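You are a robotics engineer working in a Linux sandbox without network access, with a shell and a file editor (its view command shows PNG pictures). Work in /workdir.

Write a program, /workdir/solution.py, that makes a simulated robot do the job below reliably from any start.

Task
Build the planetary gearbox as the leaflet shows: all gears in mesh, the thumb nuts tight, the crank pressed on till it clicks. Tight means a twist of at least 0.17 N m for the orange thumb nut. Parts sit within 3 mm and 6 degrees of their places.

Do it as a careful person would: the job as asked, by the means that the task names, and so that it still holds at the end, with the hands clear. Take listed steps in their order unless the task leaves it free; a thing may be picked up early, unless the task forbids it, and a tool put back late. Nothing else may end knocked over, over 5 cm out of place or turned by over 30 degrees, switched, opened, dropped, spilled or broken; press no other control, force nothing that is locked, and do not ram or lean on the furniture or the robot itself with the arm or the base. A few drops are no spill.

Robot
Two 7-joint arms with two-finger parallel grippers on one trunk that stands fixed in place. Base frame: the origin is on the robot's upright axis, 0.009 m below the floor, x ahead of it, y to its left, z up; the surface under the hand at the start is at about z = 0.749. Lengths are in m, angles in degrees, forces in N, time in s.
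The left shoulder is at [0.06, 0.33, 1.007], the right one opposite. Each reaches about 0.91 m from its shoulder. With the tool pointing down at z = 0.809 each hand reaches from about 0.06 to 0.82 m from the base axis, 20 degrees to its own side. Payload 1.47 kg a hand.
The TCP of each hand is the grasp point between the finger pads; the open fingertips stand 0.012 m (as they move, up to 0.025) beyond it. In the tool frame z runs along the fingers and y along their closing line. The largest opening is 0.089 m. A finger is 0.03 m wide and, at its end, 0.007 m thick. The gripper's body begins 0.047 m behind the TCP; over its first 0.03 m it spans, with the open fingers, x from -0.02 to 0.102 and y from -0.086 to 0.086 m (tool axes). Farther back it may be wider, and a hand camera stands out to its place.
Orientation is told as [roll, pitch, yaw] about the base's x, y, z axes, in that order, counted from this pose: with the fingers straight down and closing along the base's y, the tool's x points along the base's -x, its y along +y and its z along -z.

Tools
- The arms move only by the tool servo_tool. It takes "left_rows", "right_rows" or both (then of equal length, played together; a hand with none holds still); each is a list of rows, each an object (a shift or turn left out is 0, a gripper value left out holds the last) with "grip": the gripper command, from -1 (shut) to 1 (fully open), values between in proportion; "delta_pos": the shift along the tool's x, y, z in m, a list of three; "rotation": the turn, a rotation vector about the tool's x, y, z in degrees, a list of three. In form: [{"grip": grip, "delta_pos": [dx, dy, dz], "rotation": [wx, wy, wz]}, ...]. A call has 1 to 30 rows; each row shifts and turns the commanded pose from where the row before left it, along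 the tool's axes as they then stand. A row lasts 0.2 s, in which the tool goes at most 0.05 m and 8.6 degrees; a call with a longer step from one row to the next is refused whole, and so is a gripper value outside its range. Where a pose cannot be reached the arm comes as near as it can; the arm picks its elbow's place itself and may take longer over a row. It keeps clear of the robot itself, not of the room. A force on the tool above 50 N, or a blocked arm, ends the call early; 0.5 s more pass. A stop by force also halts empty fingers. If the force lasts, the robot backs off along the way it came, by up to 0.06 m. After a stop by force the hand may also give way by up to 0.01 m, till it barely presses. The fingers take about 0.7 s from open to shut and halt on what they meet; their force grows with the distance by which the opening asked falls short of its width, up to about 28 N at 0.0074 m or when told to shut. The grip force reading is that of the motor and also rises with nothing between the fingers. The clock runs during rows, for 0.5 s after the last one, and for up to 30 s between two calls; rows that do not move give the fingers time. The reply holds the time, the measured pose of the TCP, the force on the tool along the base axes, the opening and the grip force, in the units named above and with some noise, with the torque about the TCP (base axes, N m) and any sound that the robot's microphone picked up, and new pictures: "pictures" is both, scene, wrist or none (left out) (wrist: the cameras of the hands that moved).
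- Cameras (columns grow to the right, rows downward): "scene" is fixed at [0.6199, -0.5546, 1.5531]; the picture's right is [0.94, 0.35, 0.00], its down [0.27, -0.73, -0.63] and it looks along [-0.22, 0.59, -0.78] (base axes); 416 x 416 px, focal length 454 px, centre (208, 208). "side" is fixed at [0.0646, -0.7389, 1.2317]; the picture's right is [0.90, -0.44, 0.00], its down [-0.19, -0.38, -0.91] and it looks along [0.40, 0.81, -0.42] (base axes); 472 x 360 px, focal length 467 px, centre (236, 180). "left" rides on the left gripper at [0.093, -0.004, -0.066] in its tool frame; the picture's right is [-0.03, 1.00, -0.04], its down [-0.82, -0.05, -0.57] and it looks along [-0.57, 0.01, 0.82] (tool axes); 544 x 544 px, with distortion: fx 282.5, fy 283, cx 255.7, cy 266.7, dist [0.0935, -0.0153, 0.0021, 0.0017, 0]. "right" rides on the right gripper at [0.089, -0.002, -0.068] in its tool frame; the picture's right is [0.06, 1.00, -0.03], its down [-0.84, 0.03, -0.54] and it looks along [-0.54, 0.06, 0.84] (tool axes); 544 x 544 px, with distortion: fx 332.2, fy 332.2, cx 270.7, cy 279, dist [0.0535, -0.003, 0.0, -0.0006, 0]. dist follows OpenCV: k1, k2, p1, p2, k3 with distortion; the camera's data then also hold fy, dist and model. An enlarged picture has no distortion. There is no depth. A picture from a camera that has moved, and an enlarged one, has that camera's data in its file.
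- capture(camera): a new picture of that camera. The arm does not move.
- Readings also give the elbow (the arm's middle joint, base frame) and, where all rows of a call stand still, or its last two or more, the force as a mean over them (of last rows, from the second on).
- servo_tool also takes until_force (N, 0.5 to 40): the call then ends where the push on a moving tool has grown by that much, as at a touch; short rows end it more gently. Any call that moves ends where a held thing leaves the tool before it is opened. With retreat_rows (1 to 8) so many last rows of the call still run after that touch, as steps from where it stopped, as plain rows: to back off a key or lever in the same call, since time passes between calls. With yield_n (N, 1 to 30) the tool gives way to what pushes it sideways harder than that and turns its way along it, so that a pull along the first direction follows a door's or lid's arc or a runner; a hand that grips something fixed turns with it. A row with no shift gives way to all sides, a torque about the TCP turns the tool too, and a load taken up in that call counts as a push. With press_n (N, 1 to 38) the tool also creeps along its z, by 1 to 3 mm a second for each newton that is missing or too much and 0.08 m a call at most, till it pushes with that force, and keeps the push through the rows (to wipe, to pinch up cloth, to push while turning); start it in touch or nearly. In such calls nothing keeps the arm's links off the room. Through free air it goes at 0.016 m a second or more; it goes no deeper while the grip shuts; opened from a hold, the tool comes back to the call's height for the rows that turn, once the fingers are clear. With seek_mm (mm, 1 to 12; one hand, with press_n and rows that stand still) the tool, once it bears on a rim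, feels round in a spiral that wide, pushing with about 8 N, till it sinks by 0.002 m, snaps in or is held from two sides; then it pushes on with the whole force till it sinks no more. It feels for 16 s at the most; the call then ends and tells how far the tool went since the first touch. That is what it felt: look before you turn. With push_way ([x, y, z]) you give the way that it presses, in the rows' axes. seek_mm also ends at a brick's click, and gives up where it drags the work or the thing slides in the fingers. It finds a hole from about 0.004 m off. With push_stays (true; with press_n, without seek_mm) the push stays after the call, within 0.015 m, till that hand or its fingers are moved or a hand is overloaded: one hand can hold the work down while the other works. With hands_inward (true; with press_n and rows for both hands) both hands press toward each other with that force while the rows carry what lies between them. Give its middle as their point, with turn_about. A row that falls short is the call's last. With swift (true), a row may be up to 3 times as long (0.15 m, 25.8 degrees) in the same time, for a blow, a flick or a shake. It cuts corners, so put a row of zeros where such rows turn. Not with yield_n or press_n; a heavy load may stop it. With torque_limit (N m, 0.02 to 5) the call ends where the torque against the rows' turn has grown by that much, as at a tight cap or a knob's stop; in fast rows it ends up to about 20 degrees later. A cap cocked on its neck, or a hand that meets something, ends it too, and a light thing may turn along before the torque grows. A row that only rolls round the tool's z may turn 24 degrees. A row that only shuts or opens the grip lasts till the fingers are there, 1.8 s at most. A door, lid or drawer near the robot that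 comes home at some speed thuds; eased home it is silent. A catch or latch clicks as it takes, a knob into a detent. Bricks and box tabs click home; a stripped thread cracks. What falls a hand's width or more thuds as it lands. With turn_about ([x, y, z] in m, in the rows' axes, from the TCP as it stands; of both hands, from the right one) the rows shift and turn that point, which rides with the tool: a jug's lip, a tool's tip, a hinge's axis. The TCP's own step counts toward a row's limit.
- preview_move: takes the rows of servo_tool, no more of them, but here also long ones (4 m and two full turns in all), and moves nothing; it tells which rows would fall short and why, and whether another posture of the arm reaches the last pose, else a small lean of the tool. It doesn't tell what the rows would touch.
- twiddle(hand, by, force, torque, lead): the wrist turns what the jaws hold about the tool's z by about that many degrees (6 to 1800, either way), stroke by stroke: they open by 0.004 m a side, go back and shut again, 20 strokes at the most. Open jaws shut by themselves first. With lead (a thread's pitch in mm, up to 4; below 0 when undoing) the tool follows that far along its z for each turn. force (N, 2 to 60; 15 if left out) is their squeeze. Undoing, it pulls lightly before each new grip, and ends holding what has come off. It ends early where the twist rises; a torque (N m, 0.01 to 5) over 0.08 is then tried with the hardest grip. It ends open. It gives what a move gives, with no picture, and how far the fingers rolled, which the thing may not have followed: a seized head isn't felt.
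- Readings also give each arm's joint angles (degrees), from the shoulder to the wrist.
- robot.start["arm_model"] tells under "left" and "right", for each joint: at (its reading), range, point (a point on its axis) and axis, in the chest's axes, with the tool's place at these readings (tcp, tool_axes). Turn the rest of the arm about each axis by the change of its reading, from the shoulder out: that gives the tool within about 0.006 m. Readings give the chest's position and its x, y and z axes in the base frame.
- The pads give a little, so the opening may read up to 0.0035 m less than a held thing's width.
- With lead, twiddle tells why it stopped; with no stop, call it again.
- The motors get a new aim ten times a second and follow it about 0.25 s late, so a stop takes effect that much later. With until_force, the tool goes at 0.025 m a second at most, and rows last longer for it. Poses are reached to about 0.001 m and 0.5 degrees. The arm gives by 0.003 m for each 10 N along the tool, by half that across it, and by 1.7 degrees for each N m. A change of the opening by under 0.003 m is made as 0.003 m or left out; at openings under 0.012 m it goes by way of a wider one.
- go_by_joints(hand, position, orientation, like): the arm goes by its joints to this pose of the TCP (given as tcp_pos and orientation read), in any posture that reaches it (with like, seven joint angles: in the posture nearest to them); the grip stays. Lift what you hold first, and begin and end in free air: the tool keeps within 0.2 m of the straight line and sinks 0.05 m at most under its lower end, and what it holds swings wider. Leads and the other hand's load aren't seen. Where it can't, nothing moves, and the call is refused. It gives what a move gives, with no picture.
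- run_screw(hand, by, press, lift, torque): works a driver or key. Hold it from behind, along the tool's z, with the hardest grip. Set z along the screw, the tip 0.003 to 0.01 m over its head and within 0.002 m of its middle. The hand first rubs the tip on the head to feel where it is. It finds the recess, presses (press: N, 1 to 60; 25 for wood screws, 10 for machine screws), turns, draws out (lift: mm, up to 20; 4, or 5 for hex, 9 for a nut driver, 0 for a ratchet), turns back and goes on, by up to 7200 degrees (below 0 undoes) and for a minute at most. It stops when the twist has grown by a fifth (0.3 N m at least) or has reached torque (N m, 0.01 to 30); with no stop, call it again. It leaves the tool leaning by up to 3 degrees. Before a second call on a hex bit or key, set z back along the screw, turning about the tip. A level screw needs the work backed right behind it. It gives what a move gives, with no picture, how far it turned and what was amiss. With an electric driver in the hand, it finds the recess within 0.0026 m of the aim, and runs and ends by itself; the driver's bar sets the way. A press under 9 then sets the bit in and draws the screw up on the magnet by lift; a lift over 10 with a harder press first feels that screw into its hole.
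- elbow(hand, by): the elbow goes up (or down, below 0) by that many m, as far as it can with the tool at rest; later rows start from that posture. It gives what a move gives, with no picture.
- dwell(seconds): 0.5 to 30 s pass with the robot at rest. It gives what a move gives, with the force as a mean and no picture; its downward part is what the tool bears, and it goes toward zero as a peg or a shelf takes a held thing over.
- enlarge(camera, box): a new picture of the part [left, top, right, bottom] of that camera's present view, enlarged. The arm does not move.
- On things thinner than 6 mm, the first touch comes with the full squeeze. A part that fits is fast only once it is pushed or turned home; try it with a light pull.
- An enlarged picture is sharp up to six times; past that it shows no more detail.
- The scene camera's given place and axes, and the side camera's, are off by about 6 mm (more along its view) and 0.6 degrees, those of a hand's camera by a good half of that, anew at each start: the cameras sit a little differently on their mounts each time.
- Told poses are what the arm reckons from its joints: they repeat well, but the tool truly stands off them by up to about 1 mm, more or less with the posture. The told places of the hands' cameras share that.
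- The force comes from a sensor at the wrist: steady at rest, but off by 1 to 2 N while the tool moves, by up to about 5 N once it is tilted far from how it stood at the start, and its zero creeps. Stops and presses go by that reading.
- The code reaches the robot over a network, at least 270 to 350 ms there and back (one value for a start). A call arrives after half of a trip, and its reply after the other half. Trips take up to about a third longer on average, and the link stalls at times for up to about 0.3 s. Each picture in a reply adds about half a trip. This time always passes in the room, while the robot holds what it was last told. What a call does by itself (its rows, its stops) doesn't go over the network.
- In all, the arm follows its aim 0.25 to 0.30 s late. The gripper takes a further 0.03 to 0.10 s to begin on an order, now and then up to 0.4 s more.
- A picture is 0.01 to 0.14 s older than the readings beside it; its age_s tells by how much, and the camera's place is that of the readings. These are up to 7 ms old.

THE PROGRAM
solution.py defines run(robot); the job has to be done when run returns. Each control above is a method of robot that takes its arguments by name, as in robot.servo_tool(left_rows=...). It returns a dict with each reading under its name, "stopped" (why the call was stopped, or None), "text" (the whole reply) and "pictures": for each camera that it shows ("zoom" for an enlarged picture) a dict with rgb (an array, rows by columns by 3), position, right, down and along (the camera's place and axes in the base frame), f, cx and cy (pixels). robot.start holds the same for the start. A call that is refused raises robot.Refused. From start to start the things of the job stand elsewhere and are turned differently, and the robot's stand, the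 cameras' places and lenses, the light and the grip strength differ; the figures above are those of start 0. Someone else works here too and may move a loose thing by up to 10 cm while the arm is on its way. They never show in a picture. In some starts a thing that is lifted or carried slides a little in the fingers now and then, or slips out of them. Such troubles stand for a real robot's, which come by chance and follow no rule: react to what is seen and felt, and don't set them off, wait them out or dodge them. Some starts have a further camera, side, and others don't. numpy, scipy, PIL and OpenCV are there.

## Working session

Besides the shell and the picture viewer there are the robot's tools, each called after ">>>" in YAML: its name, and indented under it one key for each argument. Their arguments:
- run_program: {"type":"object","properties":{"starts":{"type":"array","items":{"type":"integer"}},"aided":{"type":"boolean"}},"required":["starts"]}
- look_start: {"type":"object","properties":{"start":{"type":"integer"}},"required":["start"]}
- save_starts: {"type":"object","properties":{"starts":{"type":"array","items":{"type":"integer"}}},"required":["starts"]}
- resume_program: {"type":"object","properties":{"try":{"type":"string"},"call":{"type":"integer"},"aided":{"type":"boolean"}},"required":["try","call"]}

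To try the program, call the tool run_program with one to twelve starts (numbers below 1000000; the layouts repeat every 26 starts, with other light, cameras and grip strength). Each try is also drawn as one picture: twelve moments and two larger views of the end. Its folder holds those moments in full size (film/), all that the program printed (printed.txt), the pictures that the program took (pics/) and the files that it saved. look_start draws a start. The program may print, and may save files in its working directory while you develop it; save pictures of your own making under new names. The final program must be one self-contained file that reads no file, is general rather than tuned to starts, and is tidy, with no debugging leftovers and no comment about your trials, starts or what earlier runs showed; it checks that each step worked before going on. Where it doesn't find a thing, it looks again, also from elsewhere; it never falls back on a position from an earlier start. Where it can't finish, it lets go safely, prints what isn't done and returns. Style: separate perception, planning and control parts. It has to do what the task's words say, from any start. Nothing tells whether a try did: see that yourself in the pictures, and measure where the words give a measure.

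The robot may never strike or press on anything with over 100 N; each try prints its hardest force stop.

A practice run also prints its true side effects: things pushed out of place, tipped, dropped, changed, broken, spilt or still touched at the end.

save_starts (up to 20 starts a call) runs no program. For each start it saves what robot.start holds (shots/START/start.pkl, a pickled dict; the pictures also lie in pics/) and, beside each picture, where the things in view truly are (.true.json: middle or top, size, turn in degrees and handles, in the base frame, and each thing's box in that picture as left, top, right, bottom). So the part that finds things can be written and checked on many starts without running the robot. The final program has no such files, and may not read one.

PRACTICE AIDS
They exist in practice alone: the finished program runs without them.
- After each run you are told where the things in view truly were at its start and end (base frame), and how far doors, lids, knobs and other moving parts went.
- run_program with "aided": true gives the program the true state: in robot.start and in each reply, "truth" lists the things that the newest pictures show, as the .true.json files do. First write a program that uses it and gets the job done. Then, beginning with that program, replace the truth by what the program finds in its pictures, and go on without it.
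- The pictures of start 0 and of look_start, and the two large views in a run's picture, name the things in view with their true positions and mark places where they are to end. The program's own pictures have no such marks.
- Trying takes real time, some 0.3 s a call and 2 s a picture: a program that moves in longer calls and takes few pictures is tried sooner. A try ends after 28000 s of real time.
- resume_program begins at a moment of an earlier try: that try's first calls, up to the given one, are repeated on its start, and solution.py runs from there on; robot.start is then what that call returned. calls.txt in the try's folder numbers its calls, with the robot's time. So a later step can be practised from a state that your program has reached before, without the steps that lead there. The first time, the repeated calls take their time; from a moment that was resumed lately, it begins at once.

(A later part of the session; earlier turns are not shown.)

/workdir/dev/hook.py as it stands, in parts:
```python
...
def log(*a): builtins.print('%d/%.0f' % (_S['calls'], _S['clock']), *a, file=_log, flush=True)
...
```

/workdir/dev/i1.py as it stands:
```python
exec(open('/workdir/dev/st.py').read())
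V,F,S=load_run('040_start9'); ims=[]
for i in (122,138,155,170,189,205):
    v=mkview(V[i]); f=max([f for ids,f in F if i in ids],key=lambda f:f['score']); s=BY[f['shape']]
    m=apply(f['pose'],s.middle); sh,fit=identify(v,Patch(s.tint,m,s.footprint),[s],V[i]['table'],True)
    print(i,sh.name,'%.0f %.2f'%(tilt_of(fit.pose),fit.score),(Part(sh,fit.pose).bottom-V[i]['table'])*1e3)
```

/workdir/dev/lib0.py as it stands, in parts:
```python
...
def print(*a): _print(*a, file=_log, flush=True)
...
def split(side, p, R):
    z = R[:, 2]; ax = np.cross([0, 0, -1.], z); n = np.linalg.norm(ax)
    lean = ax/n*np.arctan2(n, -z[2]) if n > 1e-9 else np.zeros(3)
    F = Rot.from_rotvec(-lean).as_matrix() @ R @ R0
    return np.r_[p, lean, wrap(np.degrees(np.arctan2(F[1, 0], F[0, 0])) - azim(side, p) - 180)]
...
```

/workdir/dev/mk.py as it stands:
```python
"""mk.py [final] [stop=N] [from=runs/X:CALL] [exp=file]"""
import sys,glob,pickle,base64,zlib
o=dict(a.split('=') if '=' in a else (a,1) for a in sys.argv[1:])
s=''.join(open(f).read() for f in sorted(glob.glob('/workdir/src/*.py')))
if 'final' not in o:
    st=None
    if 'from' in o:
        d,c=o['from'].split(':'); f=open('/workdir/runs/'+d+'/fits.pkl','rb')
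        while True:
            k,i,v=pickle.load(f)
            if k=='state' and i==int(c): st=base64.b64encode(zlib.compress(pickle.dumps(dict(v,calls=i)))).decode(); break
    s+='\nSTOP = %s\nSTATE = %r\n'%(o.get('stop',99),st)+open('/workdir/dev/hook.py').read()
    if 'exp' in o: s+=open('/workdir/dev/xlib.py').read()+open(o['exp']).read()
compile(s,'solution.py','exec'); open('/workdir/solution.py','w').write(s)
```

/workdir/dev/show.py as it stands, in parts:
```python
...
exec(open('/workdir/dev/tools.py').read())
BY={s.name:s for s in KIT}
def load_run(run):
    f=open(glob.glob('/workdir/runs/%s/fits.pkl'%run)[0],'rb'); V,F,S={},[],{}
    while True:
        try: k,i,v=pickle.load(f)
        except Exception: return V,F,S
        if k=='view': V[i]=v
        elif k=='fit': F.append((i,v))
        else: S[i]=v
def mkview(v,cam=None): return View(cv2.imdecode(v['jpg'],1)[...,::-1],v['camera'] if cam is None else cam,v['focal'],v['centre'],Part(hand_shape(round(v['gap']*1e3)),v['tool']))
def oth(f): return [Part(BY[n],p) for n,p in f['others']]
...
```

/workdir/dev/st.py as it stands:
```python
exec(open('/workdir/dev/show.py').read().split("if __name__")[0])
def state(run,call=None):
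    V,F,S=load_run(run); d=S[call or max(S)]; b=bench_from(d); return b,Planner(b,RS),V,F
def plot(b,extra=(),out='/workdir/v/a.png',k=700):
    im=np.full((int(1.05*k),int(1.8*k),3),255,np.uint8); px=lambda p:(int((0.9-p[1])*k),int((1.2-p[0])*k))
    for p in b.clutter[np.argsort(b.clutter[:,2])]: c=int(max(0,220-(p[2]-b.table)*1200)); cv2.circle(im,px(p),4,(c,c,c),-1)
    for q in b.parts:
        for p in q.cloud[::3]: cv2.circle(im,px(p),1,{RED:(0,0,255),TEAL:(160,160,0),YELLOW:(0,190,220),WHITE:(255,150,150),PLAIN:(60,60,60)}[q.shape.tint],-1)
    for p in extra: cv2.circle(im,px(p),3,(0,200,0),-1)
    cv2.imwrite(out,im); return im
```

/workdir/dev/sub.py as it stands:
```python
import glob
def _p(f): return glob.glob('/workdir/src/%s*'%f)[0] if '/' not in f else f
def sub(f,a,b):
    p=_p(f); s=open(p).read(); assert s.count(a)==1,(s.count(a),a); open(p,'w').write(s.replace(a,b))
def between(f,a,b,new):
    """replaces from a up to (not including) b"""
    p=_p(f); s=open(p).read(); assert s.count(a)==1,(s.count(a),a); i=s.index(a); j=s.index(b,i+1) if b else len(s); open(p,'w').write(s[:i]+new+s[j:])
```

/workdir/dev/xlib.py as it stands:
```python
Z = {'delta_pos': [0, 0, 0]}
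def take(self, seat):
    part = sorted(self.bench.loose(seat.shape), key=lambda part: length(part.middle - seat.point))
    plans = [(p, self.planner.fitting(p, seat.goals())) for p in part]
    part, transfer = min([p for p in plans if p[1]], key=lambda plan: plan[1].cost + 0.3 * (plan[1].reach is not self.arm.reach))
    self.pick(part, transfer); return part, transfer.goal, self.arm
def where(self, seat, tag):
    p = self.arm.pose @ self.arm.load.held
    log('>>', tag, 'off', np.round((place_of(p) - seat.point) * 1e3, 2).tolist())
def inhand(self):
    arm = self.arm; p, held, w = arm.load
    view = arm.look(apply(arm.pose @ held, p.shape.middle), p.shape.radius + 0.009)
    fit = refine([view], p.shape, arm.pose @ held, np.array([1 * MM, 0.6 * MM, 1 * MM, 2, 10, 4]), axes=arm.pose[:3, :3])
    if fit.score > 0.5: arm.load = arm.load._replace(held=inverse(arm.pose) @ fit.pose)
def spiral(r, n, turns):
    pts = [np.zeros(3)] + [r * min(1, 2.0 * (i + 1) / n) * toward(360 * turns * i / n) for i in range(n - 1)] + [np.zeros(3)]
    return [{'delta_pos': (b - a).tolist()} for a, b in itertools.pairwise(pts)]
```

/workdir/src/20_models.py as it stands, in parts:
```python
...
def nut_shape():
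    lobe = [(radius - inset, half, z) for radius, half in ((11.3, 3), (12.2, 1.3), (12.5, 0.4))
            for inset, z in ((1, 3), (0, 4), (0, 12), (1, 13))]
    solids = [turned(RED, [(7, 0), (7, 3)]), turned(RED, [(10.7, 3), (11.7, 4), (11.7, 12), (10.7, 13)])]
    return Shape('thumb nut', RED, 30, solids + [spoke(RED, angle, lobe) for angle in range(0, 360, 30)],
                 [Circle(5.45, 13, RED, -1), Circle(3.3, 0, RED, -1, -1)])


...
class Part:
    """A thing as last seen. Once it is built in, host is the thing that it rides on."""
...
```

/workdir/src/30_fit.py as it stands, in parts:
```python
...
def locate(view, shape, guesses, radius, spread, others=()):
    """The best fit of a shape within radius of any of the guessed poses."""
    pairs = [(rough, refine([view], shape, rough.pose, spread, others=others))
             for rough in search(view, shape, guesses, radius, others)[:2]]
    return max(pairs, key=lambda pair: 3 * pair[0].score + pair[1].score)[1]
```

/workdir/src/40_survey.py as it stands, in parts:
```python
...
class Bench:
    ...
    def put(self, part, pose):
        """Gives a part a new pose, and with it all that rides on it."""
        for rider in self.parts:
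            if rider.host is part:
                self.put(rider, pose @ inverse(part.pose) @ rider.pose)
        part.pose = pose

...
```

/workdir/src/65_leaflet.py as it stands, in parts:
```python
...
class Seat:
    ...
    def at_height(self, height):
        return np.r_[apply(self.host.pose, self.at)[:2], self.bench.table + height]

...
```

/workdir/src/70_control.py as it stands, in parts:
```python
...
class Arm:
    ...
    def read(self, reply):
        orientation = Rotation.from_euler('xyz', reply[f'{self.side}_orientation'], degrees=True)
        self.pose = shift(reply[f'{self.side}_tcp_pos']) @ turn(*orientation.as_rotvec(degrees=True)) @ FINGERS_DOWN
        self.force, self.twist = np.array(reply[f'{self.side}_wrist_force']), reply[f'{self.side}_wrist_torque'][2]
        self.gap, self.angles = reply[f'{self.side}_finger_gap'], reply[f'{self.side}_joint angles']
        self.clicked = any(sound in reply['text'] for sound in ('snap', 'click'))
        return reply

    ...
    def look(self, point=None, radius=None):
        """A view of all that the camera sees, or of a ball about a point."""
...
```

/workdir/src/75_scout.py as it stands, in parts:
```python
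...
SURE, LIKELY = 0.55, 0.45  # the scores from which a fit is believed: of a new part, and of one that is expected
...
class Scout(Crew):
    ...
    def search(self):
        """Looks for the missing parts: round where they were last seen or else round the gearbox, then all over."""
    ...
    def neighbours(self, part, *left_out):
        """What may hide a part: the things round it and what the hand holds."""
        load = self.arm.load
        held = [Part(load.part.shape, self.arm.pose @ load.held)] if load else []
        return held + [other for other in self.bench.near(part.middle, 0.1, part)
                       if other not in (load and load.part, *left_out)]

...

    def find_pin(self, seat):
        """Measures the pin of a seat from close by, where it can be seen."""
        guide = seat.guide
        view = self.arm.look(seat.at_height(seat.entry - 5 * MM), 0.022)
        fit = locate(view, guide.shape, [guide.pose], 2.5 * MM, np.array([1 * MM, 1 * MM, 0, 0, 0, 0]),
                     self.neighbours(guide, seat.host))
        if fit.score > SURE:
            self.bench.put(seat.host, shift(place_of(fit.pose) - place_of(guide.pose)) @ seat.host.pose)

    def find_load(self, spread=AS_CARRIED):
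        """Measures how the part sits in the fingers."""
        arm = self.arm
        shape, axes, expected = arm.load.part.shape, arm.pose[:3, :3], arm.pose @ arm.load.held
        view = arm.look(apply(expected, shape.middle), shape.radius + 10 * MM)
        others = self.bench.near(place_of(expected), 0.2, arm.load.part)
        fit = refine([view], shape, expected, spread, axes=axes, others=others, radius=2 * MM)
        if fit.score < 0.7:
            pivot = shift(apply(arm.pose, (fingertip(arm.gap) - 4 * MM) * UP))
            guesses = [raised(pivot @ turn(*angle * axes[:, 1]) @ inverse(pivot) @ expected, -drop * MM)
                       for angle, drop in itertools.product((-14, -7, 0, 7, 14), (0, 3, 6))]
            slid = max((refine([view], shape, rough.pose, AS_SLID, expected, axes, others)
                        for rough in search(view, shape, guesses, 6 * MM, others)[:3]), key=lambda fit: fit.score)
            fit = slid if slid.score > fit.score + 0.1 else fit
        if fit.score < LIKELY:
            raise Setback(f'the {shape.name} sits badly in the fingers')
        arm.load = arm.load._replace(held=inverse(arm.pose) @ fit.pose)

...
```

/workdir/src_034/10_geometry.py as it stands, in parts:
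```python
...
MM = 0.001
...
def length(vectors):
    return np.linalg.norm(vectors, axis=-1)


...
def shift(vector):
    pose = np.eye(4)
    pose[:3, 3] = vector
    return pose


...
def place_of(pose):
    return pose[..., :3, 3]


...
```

```bash
cd /workdir && sed -i 's/Circle(3.3, 0, RED, -1, -1)/Circle(3.1, 0, RED, -1, -1)/' src/20_models.py && python3 dev/i1.py | sed -n 2p; W=150 dev/L 034_17 498 530 | head -30; python3 dev/mk.py from=034_start17:500
```

```text
138 thumb nut 179 0.90 -1.3515282701731524
498 l 4 [479.6 70.9 182.1] [-0.1 0.2 -176.9] F [-0.4 1.1 -0.6] g24.8
499 fit [497, 499] bridge (470.5 73.6 56.1 y2.9 t0.2) d [-0.5 -0.1 -0.5] dy-0.1 s0.83
499 SEATED bridge [-0.6 0.5 -0.] t0.2
500 CHECKPOINT 500 seat 14 wall 1109
500 PLACE seat:bearing[470.5 73.6 60.1]
500 FETCH seat:bearing[470.5 73.6 60.1]
500 PICK bearing(411.8 -254.1 -0.0 y-3.2 t0.0) T(R c4.6 open36 goal(470.5 73.6 65.0 y-10.4 t0.0)) (411.8 -254.1 -0.0 y-3.2 t0.0)
500 PARK left
501 l 19 [301.7 498.9 383.3] [0. 0.2 150.1] F [-0.4 0.6 -0.7] g24.8
501 FIND_PART bearing(411.8 -254.1 -0.0 y-3.2 t0.0) (411.8 -254.1 26.8 y86.8 t0.0)
502 r 9 [406. -310.4 106.8] [0. 0.1 -93.1] F [0. 0.9 -0.6] g22.5
503 fit bearing (411.5 -254.0 -0.0 y-2.9 t0.0) d [-0.3 0.2 0.] dy0.0 s0.96
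504 r 1 [406.3 -310.8 107.1] [0.2 0.2 -93.2] F [0.1 0.7 -0.5] g35.5
505 r 3 [411.1 -252.7 48.2] [0.1 0.2 -93.1] F [-0.2 0.7 -0.5] g35.5
506 r 5 uf4 [411.6 -253.6 26.9] [0.1 0.2 -93.2] F [0.2 0.8 -0.4] g35.5
507 r 1 [411.9 -253.5 27.3] [0.2 0.2 -93.2] F [0.4 0.8 -0.4] g22.0
507 FIND_LOAD [0. 0. 0. 0.5 0.5 4.]
508 fit bearing (412.0 -254.0 -0.0 y-2.7 t0.2) d [0.1 -0.1 -0.] dy-0.0 s0.98
508 INSERT seat:bearing[470.5 73.6 60.1] -10.4046
509 r 11 [469.7 73.8 137.7] [0.3 0.2 -100.6] F [0.6 0.5 -0.7] g0.0 @11: the held thing left the tool
509 SETBACK the bearing has left the fingers
509 SEARCH
509 SEARCH_GEARBOX
509 LOOK_ROUND [0.5 0.1 0.8] 0.1150 ((-110, 0), (0, 20), (0, 0), (110, 0))
510 r 20 [488.7 38.6 216.] [-0.1 0.1 114.5] F [0.4 0.7 -0.5] g0.0
512 r 15 [451.7 57.7 218.6] [0. 20.1 -135.3] F [0.4 0.9 -0.5] g0.0
514 r 3 [497. 103. 216.3] [0. -0.1 -135.4] F [-0.1 0.9 -0.6] g0.0
516 r 15 [434.3 89. 215.4] [0. -0.1 -25.5] F [0.1 0.9 -0.8] g0.0
517 FIND_GEARBOX
518 fit bridge (470.4 73.4 56.2 y2.9 t0.0) d [-0. -0.1 0.1] dy-0.0 s0.94
```

>>> resume_program:
  try: "034_start17"
  call: 500

```text
start 17: the program ran to its end; ended at 2590 s after 826 calls; force stops 0; side effects: none; picture: runs/041_start17/film.png
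truly, at the start (base frame, m): gearbox base middle [0.471, 0.074, 0.774], turned -87.0 degrees; red bearing middle [0.471, 0.212, 0.74], turned 104.0 degrees; red bearing middle [0.604, 0.166, 0.74], turned 26.0 degrees; red bearing middle [0.301, -0.03, 0.74], turned 16.0 degrees; red bearing middle [0.412, -0.254, 0.74], turned 134.0 degrees; red bearing middle [0.309, 0.072, 0.74], turned -94.0 degrees; planet carrier middle [0.667, 0.394, 0.746], turned 32.0 degrees; ring gear middle [0.323, 0.393, 0.748], turned 89.0 degrees; planet gear middle [0.359, 0.285, 0.749], turned -49.0 degrees; planet gear middle [0.585, 0.343, 0.749], turned 1.0 degrees; planet gear middle [0.578, 0.238, 0.749], turned -12.0 degrees; sun gear middle [0.702, -0.237, 0.764], turned 1.0 degrees; three-armed bridge middle [0.471, -0.122, 0.741], turned -75.0 degrees; white spacer middle [0.363, -0.183, 0.745], turned -58.0 degrees; white spacer middle [0.319, 0.149, 0.745], turned 132.0 degrees; white spacer middle [0.277, -0.239, 0.745], turned -88.0 degrees
truly, at the end (base frame, m): gearbox base middle [0.469, 0.072, 0.774], turned -89.0 degrees; red bearing middle [0.469, 0.073, 0.754], turned 109.0 degrees; red bearing middle [0.448, 0.102, 0.764], turned 105.0 degrees; red bearing middle [0.505, 0.076, 0.764], turned 29.0 degrees; red bearing middle [0.468, 0.072, 0.8], turned 17.0 degrees; red bearing middle [0.454, 0.04, 0.764], turned -100.0 degrees; planet carrier middle [0.478, 0.073, 0.76], turned 5.0 degrees; ring gear middle [0.465, 0.08, 0.762], turned 31.0 degrees; planet gear middle [0.454, 0.04, 0.774], turned -66.0 degrees; planet gear middle [0.505, 0.076, 0.774], turned -8.0 degrees; planet gear middle [0.448, 0.102, 0.774], turned -8.0 degrees; sun gear middle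 [0.468, 0.072, 0.788], turned 3.0 degrees; three-armed bridge middle [0.486, 0.073, 0.797], turned -90.0 degrees; white spacer middle [0.433, 0.01, 0.783], turned -65.0 degrees; white spacer middle [0.539, 0.073, 0.783], turned 124.0 degrees; white spacer middle [0.432, 0.134, 0.783], turned -133.0 degrees
The gearbox is built.
```

```bash
cd /workdir && dev/D 041; W=160 dev/L 041_17 500 900 "SETBACK|TAKE_OUT|SHIFT_PART|SEATED|SEARCH|left the" | head -40
```

```text
start17 seated 14 1326/2590 wall 4530 relays 15 | 510[0]:bearing has left fingers; 571[0]:bridge has left fingers; 961[10]:thumb nut is not between fingers as planned; 974[10]:thumb nut has left fingers; 1094[11]:thumb nut does not go in; 1095[11]:thumb nut has left fingers; 1125[11]:thumb nut is not where it was
510 r 11 [469.5 74.8 138.3] [0.3 0.2 -101.2] F [0. 0.7 -0.3] g0.0 @11: the held thing left the tool
510 SETBACK the bearing has left the fingers
510 SEARCH
510 SEARCH_GEARBOX
529 SEARCH_ALL_OVER
549 SEARCH
549 SEARCH_GEARBOX
562 SEARCH_ALL_OVER
562 TAKE_OUT 
563 TAKE_OUT 
563 SHIFT_PART bridge(470.1 73.7 56.1 y3.1 t0.0) T(L c2.1 open32 goal(360.0 320.0 0.0 y3.1 t0.0))
571 l 10 [393.9 322.2 101.4] [0.2 0. -177.1] F [-0.5 0.3 -0.1] g0.0 heard: thud @9: the held thing left the tool
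571 SETBACK the bridge has left the fingers
571 SEARCH
575 SEARCH_ALL_OVER
575 SEARCH
575 SEARCH_ALL_OVER
575 TAKE_OUT 
576 TAKE_OUT 
576 SHIFT_PART spacer(541.0 78.0 38.2 y-11.8 t0.0) T(L c2.1 open29 goal(530.0 240.0 0.0 y-11.8 t0.0))
587 TAKE_OUT 
588 TAKE_OUT 
588 SHIFT_PART spacer(430.9 132.9 38.2 y-56.6 t0.0) T(R c1.9 open29 goal(280.0 120.0 0.0 y-56.6 t0.0))
600 TAKE_OUT 
601 TAKE_OUT 
601 SHIFT_PART spacer(438.5 10.1 38.2 y-11.7 t0.0) T(L c1.9 open29 goal(400.0 -130.0 0.0 y-11.7 t0.0))
613 TAKE_OUT 
614 TAKE_OUT 
614 SHIFT_PART sun gear(470.1 73.7 23.9 y4.8 t0.0) T(R c2.8 open22 goal(300.0 -40.0 0.0 y4.8 t0.0))
628 TAKE_OUT 
629 TAKE_OUT 
629 SHIFT_PART planet gear(448.6 102.4 26.1 y-4.8 t0.0) T(L c2.3 open32 goal(600.0 -40.0 0.0 y-4.8 t0.0))
641 TAKE_OUT 
642 TAKE_OUT 
642 SHIFT_PART planet gear(456.0 41.1 26.1 y29.6 t0.0) T(L c2.2 open32 goal(480.0 -90.0 0.0 y29.6 t0.0))
656 TAKE_OUT 
657 TAKE_OUT 
657 SHIFT_PART planet gear(505.8 78.7 26.1 y-2.4 t0.0) T(L c2.3 open32 goal(580.0 350.0 0.0 y-2.4 t0.0))
668 TAKE_OUT 
669 TAKE_OUT 
```

View /workdir/runs/041_start17/film.png

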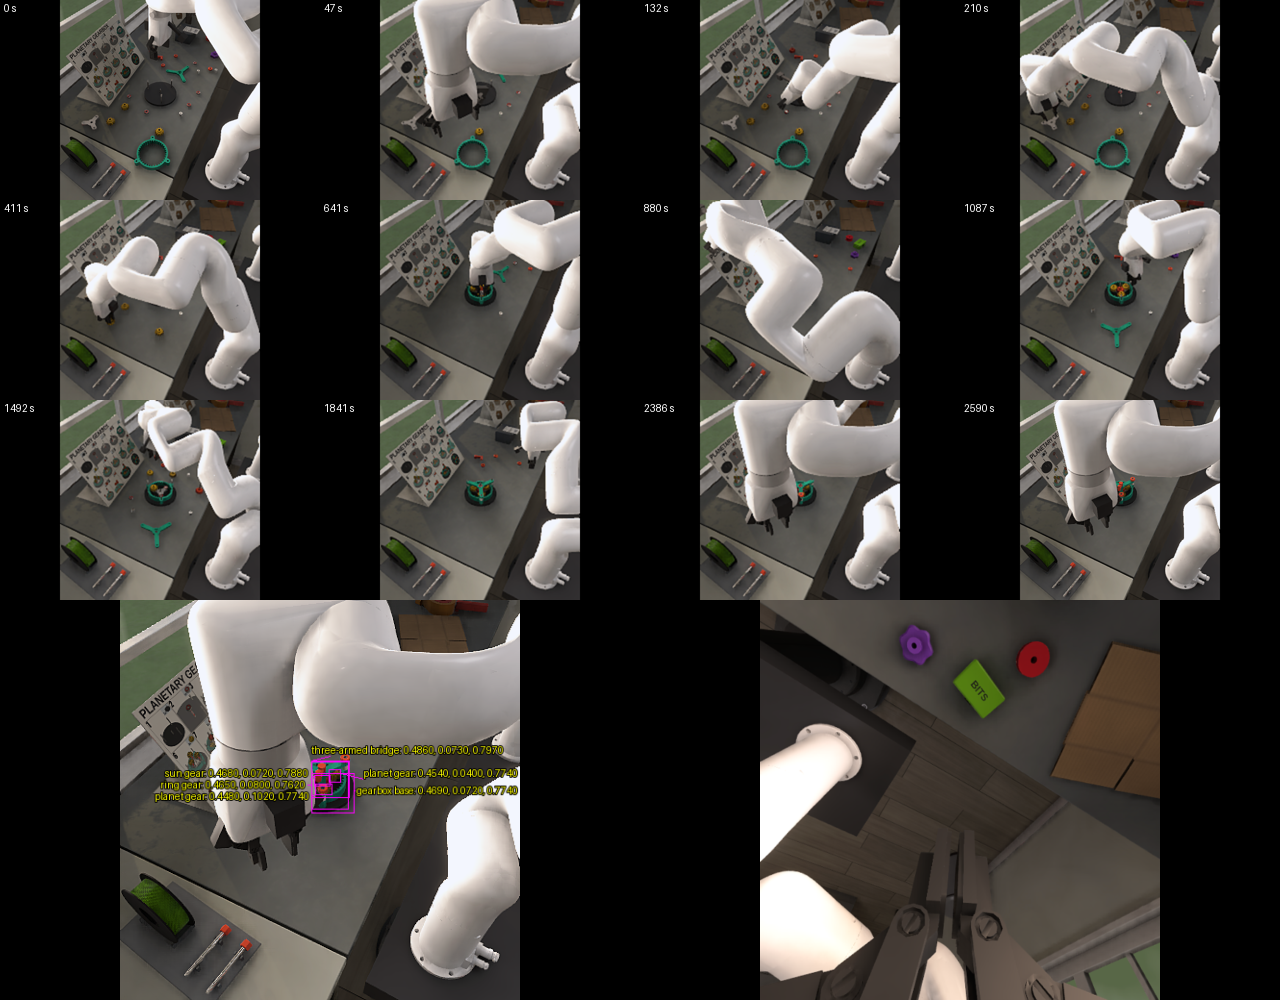

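```bash
cd /workdir; W=160 dev/L 041_17 668 700 "SETBACK|TAKE_OUT|SHIFT_PART|SEATED|SEARCH|left the" | head; W=160 dev/L 041_17 954 962 | head -20;  W=160 dev/L 041_17 1076 1126 | grep -vE "FIND_|LOOK_ROUND" | head -70
```

```text
668 TAKE_OUT 
669 TAKE_OUT 
669 SHIFT_PART ring gear(470.1 73.7 14.3 y3.7 t0.0) T(L c2.4 open27 goal(440.0 400.0 0.0 y3.7 t0.0))
680 TAKE_OUT 
680 SHIFT_PART bearing(492.7 38.3 14.2 y-7.0 t0.4) T(L c4.7 open29 goal(590.0 170.0 0.0 y-7.0 t0.0))
954 l 25 [261.7 -269.7 103.] [-0.2 0. -154.5] F [-1.2 -0.2 -0.6] g15.2
955 fit thumb nut (310.9 -241.9 -0.1 y10.5 t0.0) d [-0.3 0. -0.] dy-0.2 s1.00
956 l 1 [261.7 -269.7 102.9] [-0.2 0. -154.5] F [-1.1 0.3 -0.8] g38.5
957 l 3 [311.7 -242.3 53.2] [-0.2 0. -154.5] F [-1.3 0. -0.8] g38.5
958 l 5 uf4 [310.7 -241.8 28.9] [0.1 0. -154.5] F [-1.2 0.2 -0.7] g38.5
959 l 1 [310.9 -241.7 28.9] [0.1 0. -154.5] F [-1.2 0.2 -0.8] g0.0
960 l 1 [311. -241.7 28.9] [0.1 0. -154.5] F [-1.1 -0.1 -0.7] g38.0
961 l 2 [310.7 -241.7 43.7] [0.2 0. -154.5] F [-1.2 -0.4 -0.9] g38.0
961 SETBACK the thumb nut is not between the fingers as planned
961 SEARCH
961 LOOK_ROUND [0.3 -0.2 0.7] 0.1500 ((110, 0), (0, 0), (0, 20), (-110, 0))
961 PARK left
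962 l 28 [300.2 500. 383.8] [-0.1 0.3 149.9] F [-1.2 -0.2 -0.6] g38.0
1076 r 11 uf2.2 [431.9 137.7 104.4] [0.1 0.9 -38.5] F [0.9 0.9 -0.3] g24.0 @3: TOUCH
1076 SUNK 9.5
1077 r 1 [431.6 137.7 106.4] [0.1 0.9 -38.5] F [0.9 0.8 -0.6] g24.0
1078 fit thumb nut (431.5 138.0 77.1 y6.3 t0.2) d [0.3 -0. 0.3] dy-0.1 s0.95
1079 r 3 uf5 [429.2 134.7 106.8] [0.1 0.9 -47.5] F [0.4 0.9 -0.5] g24.0
1080 r 13 uf2.2 [429.5 134.8 104.4] [0.1 1. -47.5] F [0.8 1.1 0.] g24.0 @5: TOUCH
1081 r 11 uf2.2 [429.5 134.8 104.4] [0.1 1. -47.5] F [0.6 1. 0.] g24.0 @3: TOUCH
1081 SUNK 9.6
1082 r 1 [429.5 134.7 106.4] [0.1 1. -47.5] F [0.6 0.9 -0.7] g24.0
1083 fit thumb nut (429.5 135.1 77.0 y-2.7 t0.1) d [0.4 0. 0.1] dy-0.1 s0.92
1084 r 2 uf5 [429.1 136.6 106.8] [0.4 0.9 -45.2] F [0.8 0.7 -0.5] g24.0
1085 r 13 uf2.2 [429.4 136.6 104.2] [0.3 0.9 -45.2] F [0.5 0.8 -0.3] g24.0 @5: TOUCH
1086 r 10 uf2.2 [429.3 137.6 104.3] [0.3 0.9 -45.2] F [0.4 0.6 -0.4] g24.0 @3: TOUCH
1086 SUNK 9.5
1087 r 1 [428.6 137. 106.4] [0.4 0.9 -45.2] F [0.7 0.8 -0.7] g24.0
1088 fit thumb nut (428.7 137.5 77.0 y-0.3 t0.6) d [0.3 0.1 0.1] dy0.0 s0.95
1089 r 2 uf5 [431.2 134.6 107.4] [0.5 1.4 -40.9] F [0.4 0.9 -0.4] g24.0
1090 r 13 uf2.2 [431.9 134.6 103.6] [0.5 1.4 -41.] F [1. 0.4 -0.1] g24.0 @6: TOUCH
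1091 r 10 uf2.2 [432.2 134.5 103.4] [0.5 1.4 -41.] F [1. 0.5 0.] g24.0 @4: TOUCH
1091 SUNK 8.3
1092 r 1 [431.2 134.2 106.2] [0.5 1.4 -41.] F [0.5 1. -0.5] g24.0
1093 fit thumb nut (431.3 134.8 76.3 y4.1 t0.3) d [0.2 0.2 -0.1] dy0.1 s0.95
1094 r 4 [431.7 134.9 134.8] [0.5 1.4 -40.9] F [0.8 0.9 -0.2] g24.0
1094 SETBACK the thumb nut does not go in
1094 SET_DOWN
1095 r 10 [568.4 -138.1 59.9] [0.1 1.4 -39.9] F [0.5 0.8 -0.3] g0.0 @10: the held thing left the tool
1095 SETBACK the thumb nut has left the fingers
1095 SEARCH
1096 r 6 [505. -88.9 252.5] [-0.1 -0.1 -39.3] F [0.5 0.7 -0.9] g0.0
1099 fit thumb nut (539.8 -102.7 -4.3 y12.5 t0.0) d [1.3 -0.2 -4.3] dy12.5 s0.79
1099 fit thumb nut (534.5 -99.5 5.4 y56.1 t76.9) d [-4. -3.5 -6.7] dy-3.9 s0.42
1099 fit thumb nut (539.3 -102.4 11.9 y-17.4 t3.0) d [0.8 0.1 -1.1] dy-2.4 s0.96
1099 SEARCH_ALL_OVER
1099 SEARCH
1099 SEARCH_ALL_OVER
1099 PLACE seat:thumb nut[430.7 136.9 65.3] None
1099 FETCH seat:thumb nut[430.7 136.9 65.3]
1099 SHIFT_ANY 
1099 SHIFT_PART thumb nut(539.3 -102.4 11.9 y-17.4 t3.0) T(L c8.9 open38 goal(476.0 -245.0 18.3 y41.0 t82.1))
1099 PICK thumb nut(539.3 -102.4 11.9 y-17.4 t3.0) T(L c8.9 open38 goal(476.0 -245.0 18.3 y41.0 t82.1)) (476.0 -245.0 18.3 y41.0 t82.1)
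1099 PARK right
1100 r 24 [300. -500.7 384.] [0.1 0.2 -150.] F [0.3 1.5 -0.1] g0.0
1101 l 19 [568.3 -52.9 103.] [-0.2 -0.3 57.6] F [-1. 0.6 -0.8] g38.0
1102 fit thumb nut (539.1 -102.3 12.0 y-17.4 t2.2) d [-0.2 0. 0.1] dy-0.0 s0.98
1103 l 5 [537. -108.9 53.1] [3.1 -27.3 56.5] F [-1. 0.6 -0.5] T-0.10 g38.0
1104 l 5 uf4 [537.2 -109.1 29.8] [3.1 -27.3 56.4] F [-0.6 1.8 1.5] g37.5
1105 l 1 [536.8 -109.8 30.2] [3. -27.3 56.1] F [-0.9 0. 0.4] T-0.10 g24.5
1106 fit thumb nut (540.9 -101.5 12.6 y-17.8 t1.0) d [1. 1.2 0.7] dy-0.1 s0.84
1106 SET_DOWN
1107 l 18 [467. -232.3 60.] [0. 56.2 126.2] F [-1.7 -0.7 -1.6] T0.19 g24.5
1108 l 13 uf3 [467.1 -232.1 28.9] [-0.1 56.1 126.2] F [-1.5 -0.9 -1.5] T0.19 g24.5
1108 LET_GO 0.0070
1109 l 1 [467.1 -231.9 28.7] [-0.1 56.1 126.2] F [-1.5 -0.7 -1.5] T0.17 g31.2
1109 SHIFT_ANY 
1109 SHIFT_PART thumb nut(496.4 -124.3 11.8 y8.6 t2.0) T(R c8.8 open38 goal(584.2 -72.8 18.0 y109.7 t83.9))
1109 PICK thumb nut(496.4 -124.3 11.8 y8.6 t2.0) T(R c8.8 open38 goal(584.2 -72.8 18.0 y109.7 t83.9)) (584.2 -72.8 18.0 y109.7 t83.9)
1109 PARK left
1110 l 27 [301. 498.6 384.1] [0. 0.2 149.8] F [-0.8 0.3 -0.9] g31.2
1111 r 13 [452.5 -90.8 106.8] [0.2 -0.1 143.6] F [0.6 0.8 -0.2] g0.0
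1111 UNWIND
1112 r 15 [660.5 -328. 384.7] [0. 40.2 -179.8] F [0.8 1.7 0.] T-0.10 g0.0
1113 go_by r 0 {'position': [0.75, -0.3301, 1.1500000000000001], 'orientation': [0.0, 40.00000000000001, 180.0], 'like': [0, 20, 0, 85, 0, 35, 0]} [750.4 -330.5
1114 r 13 [452.6 -88.8 108.1] [0.2 0.1 143.4] F [0.3 1.1 -0.4] g0.0
1115 fit thumb nut (496.3 -123.7 11.9 y8.6 t1.5) d [-0.1 0.5 0.1] dy-0.1 s0.99
1116 r 1 [452.8 -89.2 108.] [0.2 0. 143.4] F [0.3 1. -0.3] g38.0
1117 r 5 [502.6 -127.7 52.] [0.1 -28.6 143.4] F [0.6 0.9 -0.7] T0.12 g38.0
1118 r 5 uf4 [502.4 -127.4 28.7] [0.1 -28.5 143.4] F [0.4 1.1 0.2] T0.11 g38.0
1119 r 1 [502.4 -127.2 29.5] [0. -28.5 143.4] F [1. 1.9 1.7] T0.12 g24.0
1120 fit thumb nut (495.7 -122.5 12.8 y9.0 t0.7) d [-1.1 0.5 0.9] dy0.6 s0.84
1120 SET_DOWN
```

```bash
cd /workdir && W=150 dev/L 041_17 1030 1062 "fit|SEATED|INSERT|SUNK|FIND_PIN" | head -40; grep -c . runs/041_start17/log.txt; grep CHECKPOINT runs/041_start17/log.txt | awk '{print $1,$5,$7}' | tr '\n' ';' | cut -c1-900
```

```text
1035 fit [1033, 1035] thumb nut (540.9 75.4 64.8 y-19.2 t0.4) d [-0.1 0. 0.6] dy0.1 s0.98
1035 fit [1033, 1035] thumb nut (540.9 75.4 64.8 y-19.2 t0.4) d [0.5 -0.3 2.6] dy0.1 s0.98
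1035 fit [1033, 1035] thumb nut (540.9 75.4 64.8 y-19.1 t0.4) d [-0.4 0.2 -1.4] dy0.2 s0.98
1036 fit bridge (469.9 73.5 56.0 y1.3 t0.0) d [-0.4 0.1 -0.] dy-1.7 s0.94
1036 SEATED thumb nut [0.1 -0.4 -0.5] t0.4
1039 fit thumb nut (568.6 -136.8 -0.1 y5.8 t0.0) d [-0.1 0.4 -0.1] dy0.5 s1.00
1044 fit thumb nut (569.1 -136.8 -0.1 y5.9 t0.4) d [0.3 -0.2 -0.1] dy-0.1 s0.93
1044 INSERT seat:thumb nut[432.4 133.3 65.3] 1.8985
1046 fit thumb nut (432.8 134.0 105.2 y2.1 t0.3) d [0.4 0.3 0.5] dy0.2 s0.92
1047 fit bridge (470.2 73.6 56.1 y1.4 t0.0) d [0.2 0.5 0.1] dy0.1 s0.98
1047 FIND_PIN seat:thumb nut[432.6 133.8 65.3]
1048 fit stud (430.7 136.9 61.0 y0.0 t0.0) d [-1.9 3.1 -0.] dy0.0 s0.79
1051 SUNK 9.5
1053 fit thumb nut (430.7 136.7 76.7 y2.1 t0.3) d [0.4 0.1 -0.3] dy0.0 s0.93
1056 SUNK 9.4
1058 fit thumb nut (431.9 136.9 77.7 y6.2 t0.2) d [0. -0.2 0.1] dy-0.2 s0.93
1061 SUNK 9.3
1460
501/782 14 977;563/926 13 1137;576/965 12 1201;587/994 12 1238;588/1013 11 1269;600/1045 11 1302;601/1065 10 1332;613/1100 10 1368;614/1119 9 1396;628/1164 9 1441;629/1183 8 1469;641/1216 8 1503;642/1233 7 1530;656/1274 7 1569;657/1291 6 1595;668/1320 6 1626;669/1336 5 1650;680/1365 5 1683;694/1403 5 1718;722/1452 6 1786;744/1486 7 1844;764/1518 8 1886;790/1564 9 1947;810/1601 10 1992;831/1646 11 2044;850/1679 12 2095;869/1712 13 2144;924/1788 14 2338;953/1831 15 2479;1037/2003 16 3073;1217/2369 17 3888;1288/2517 18 4390;
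```

```bash
cd /workdir && python3 dev/show.py 041_start17 1046-1048; cat > dev/f1.py <<'EOF'
import re,glob,sys,numpy as np
R={}
for d in sorted(sum((glob.glob('/workdir/runs/%s*/log.txt'%a) for a in sys.argv[1:]),[])):
    L=open(d).read().split('\n')
    for i,l in enumerate(L):
        if 'FIND_PIN' in l:
            m=re.search(r'\] (.*?) \(.* d \[(.*?)\].* s([\d.]+)',L[i+1]); k=l.split('seat:')[1].split('[')[0]+'/'+m[1]
            dd=np.hypot(*np.array(m[2].split(),float)[:2]); R.setdefault(k,[]).append((dd,float(m[3]),d.split('/')[-2]+':'+l.split('/')[0]))
for k,v in R.items():
    a=np.array([x[:2] for x in v]); print(k,len(v),'d med %.1f p90 %.1f'%(np.median(a[:,0]),np.percentile(a[:,0],90)),'s med %.2f min %.2f'%(np.median(a[:,1]),a[:,1].min()),[('%.1f'%x[0],x[1],x[2]) for x in v if x[0]>1.2])
EOF
python3 dev/f1.py 034 041
```

```text
bearing/pin 20 d med 0.3 p90 0.7 s med 0.90 min 0.85 []
planet carrier/pin 12 d med 0.2 p90 0.4 s med 0.95 min 0.89 []
bearing/planet carrier 36 d med 0.1 p90 0.5 s med 0.99 min 0.57 [('1.3', 0.82, '034_start6:241')]
planet gear/bearing 51 d med 0.4 p90 2.4 s med 0.98 min 0.83 [('1.7', 0.99, '034_start12:513'), ('1.9', 0.96, '034_start12:573'), ('2.4', 0.9, '034_start12:634'), ('3.0', 0.97, '034_start12:698'), ('3.1', 0.99, '034_start12:761'), ('2.8', 0.91, '034_start12:824'), ('3.1', 0.97, '034_start12:887'), ('1.2', 0.99, '034_start12:950'), ('2.4', 0.91, '034_start12:1013'), ('1.3', 0.99, '034_start4:523'), ('1.8', 0.98, '041_start17:754')]
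sun gear/pin 12 d med 0.5 p90 0.8 s med 0.88 min 0.84 []
spacer/stud 32 d med 0.7 p90 1.2 s med 0.94 min 0.90 [('1.2', 0.95, '041_start17:822'), ('1.7', 0.95, '041_start17:860')]
thumb nut/stud 22 d med 0.7 p90 1.4 s med 0.98 min 0.79 [('1.4', 0.97, '034_start14:507'), ('1.5', 0.94, '034_start3:511'), ('1.3', 1.0, '034_start3:613'), ('3.6', 0.79, '041_start17:1047')]
crank/pin 7 d med 0.7 p90 1.2 s med 0.96 min 0.00 [('1.4', 0.99, '034_start9:702')]Traceback (most recent call last):
  File "/workdir/dev/show.py", line 26, in <module>
    lo,hi=(a.split('-')*2)[:2]; ims+=[picture(V,F,i) for i in V if int(lo)<=i<=int(hi)]
                                      ~~~~~~~^^^^^^^
  File "/workdir/dev/show.py", line 20, in picture
    for u in v.project(outline(v,BY[f['shape']],f['pose'],oth(f),1.5).points): cv2.circle(im,tuple(np.round(u*8).astype(int)),5,(255,0,255),-1,cv2.LINE_AA,3)
                                 ~~^^^^^^^^^^^^
KeyError: 'stud'
```

View /workdir/v/a.png

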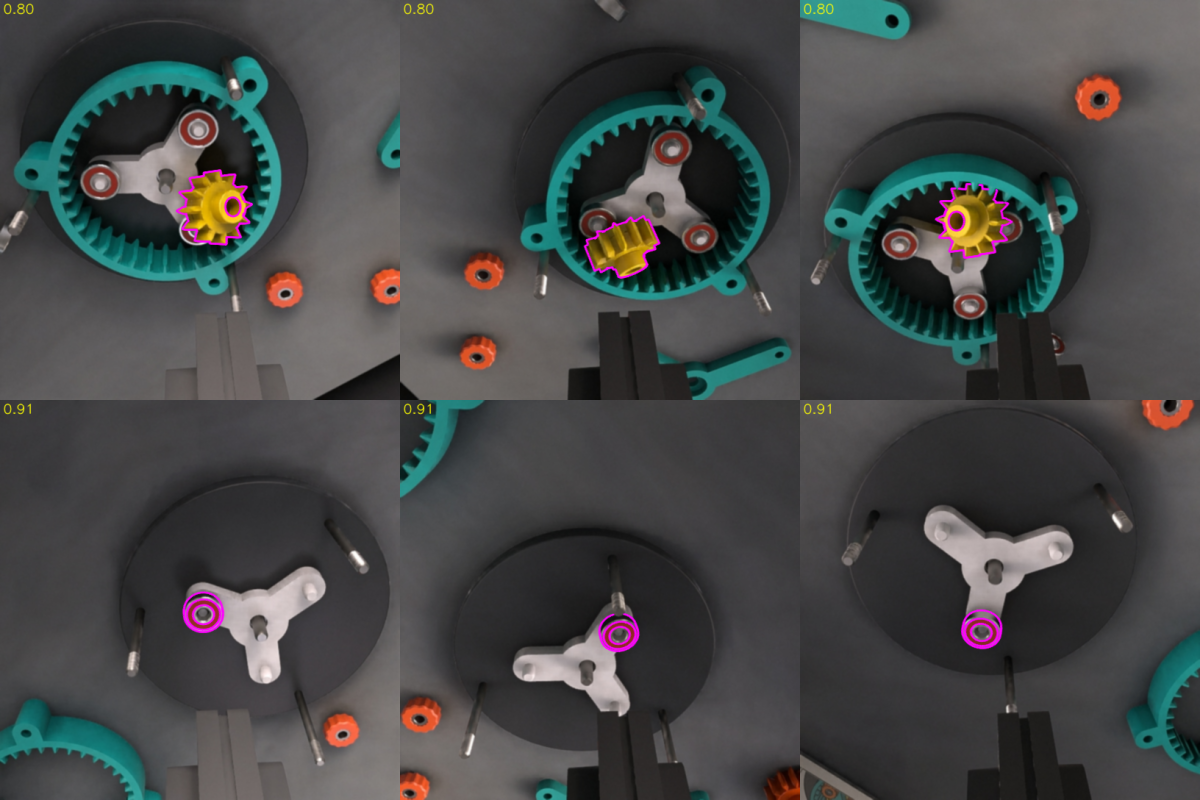

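```bash
cd /workdir && sed -i 's/^BY={s.name:s for s in KIT}/BY={s.name:s for s in (*KIT,PIN,STUD)}/' dev/show.py && python3 dev/show.py 041_start17 1047-1048 034_start3 614
```

```text
(no output)
```

View /workdir/v/a.png

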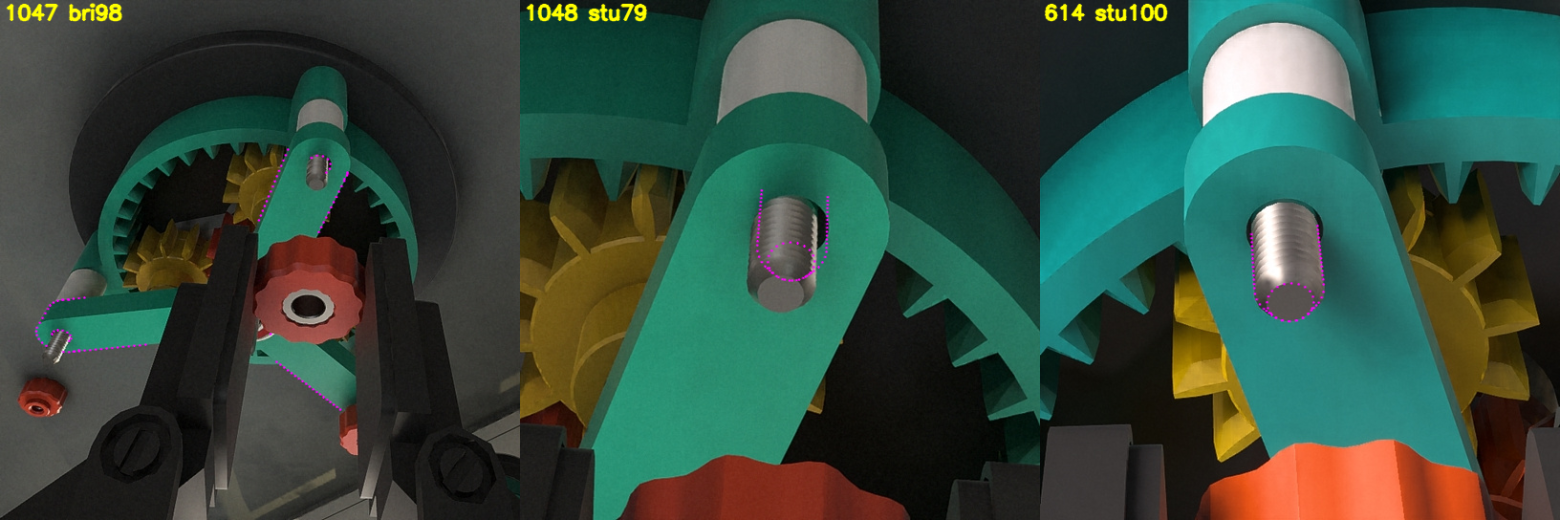

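```bash
cd /workdir && cat > /tmp/e.py <<'EOF'
exec(open('/workdir/dev/sub.py').read())
between('75','    def find_pin(','    def find_load','''    def find_pin(self, seat):
        """Measures the pin of a seat from close by, where it can be seen."""
        guide = seat.guide
        view = self.arm.look(seat.at_height(seat.entry - 5 * MM), 0.022)
        fit = locate_nearby(view, guide, self.neighbours(guide, seat.host))
        if fit.score > SURE:
            self.bench.put(seat.host, shift(place_of(fit.pose) - place_of(guide.pose)) @ seat.host.pose)

''')
sub('30','''    return max(pairs, key=lambda pair: 3 * pair[0].score + pair[1].score)[1]
''','''    return max(pairs, key=lambda pair: 3 * pair[0].score + pair[1].score)[1]


def locate_nearby(view, part, others):
    """The fit of a part whose place is nearly known. Glints can look like its edges, so a nearer fit is preferred."""
    spread = np.array([1 * MM, 1 * MM, 0, 0, 0, 0])
    fits = [locate(view, part.shape, [part.pose], radius * MM, spread, others) for radius in (0.5, 1.2, 2.5)]
    return max(fits, key=lambda fit: fit.score - length(place_of(fit.pose) - place_of(part.pose)) / (25 * MM))
''')
EOF
python3 /tmp/e.py; cat > dev/f2.py <<'EOF'
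exec(open('/workdir/dev/st.py').read())
for run in sys.argv[1:]:
    V,F,S=load_run(run); ids=[int(l.split('/')[0])+1 for l in open('/workdir/runs/%s/log.txt'%run) if 'FIND_PIN' in l]; out=[]
    for i in ids:
        f=[f for k,f in F if k==[i]][0]; n=locate_nearby(mkview(V[i]),Part(BY[f['shape']],f['guess']),oth(f))
        d=length(place_of(n.pose)-place_of(f['pose']))*1e3
        if d>.3: out.append('%d %s moved %.1f: d%.1f s%.2f (was s%.2f)'%(i,f['shape'],d,length(place_of(n.pose)-place_of(f['guess']))*1e3,n.score,f['score']))
    print(run,len(ids),out)
EOF
python3 dev/f2.py 041_start17 034_start12 034_start6 034_start3 034_start9
```

```text
041_start17 13 ['1048 stud moved 3.6: d0.3 s1.00 (was s0.79)']
034_start12 16 []
034_start6 11 []
034_start3 17 []
034_start9 17 []
```

```bash
cd /workdir && python3 dev/mk.py && cp -r src src_042
```

```text
(no output)
```

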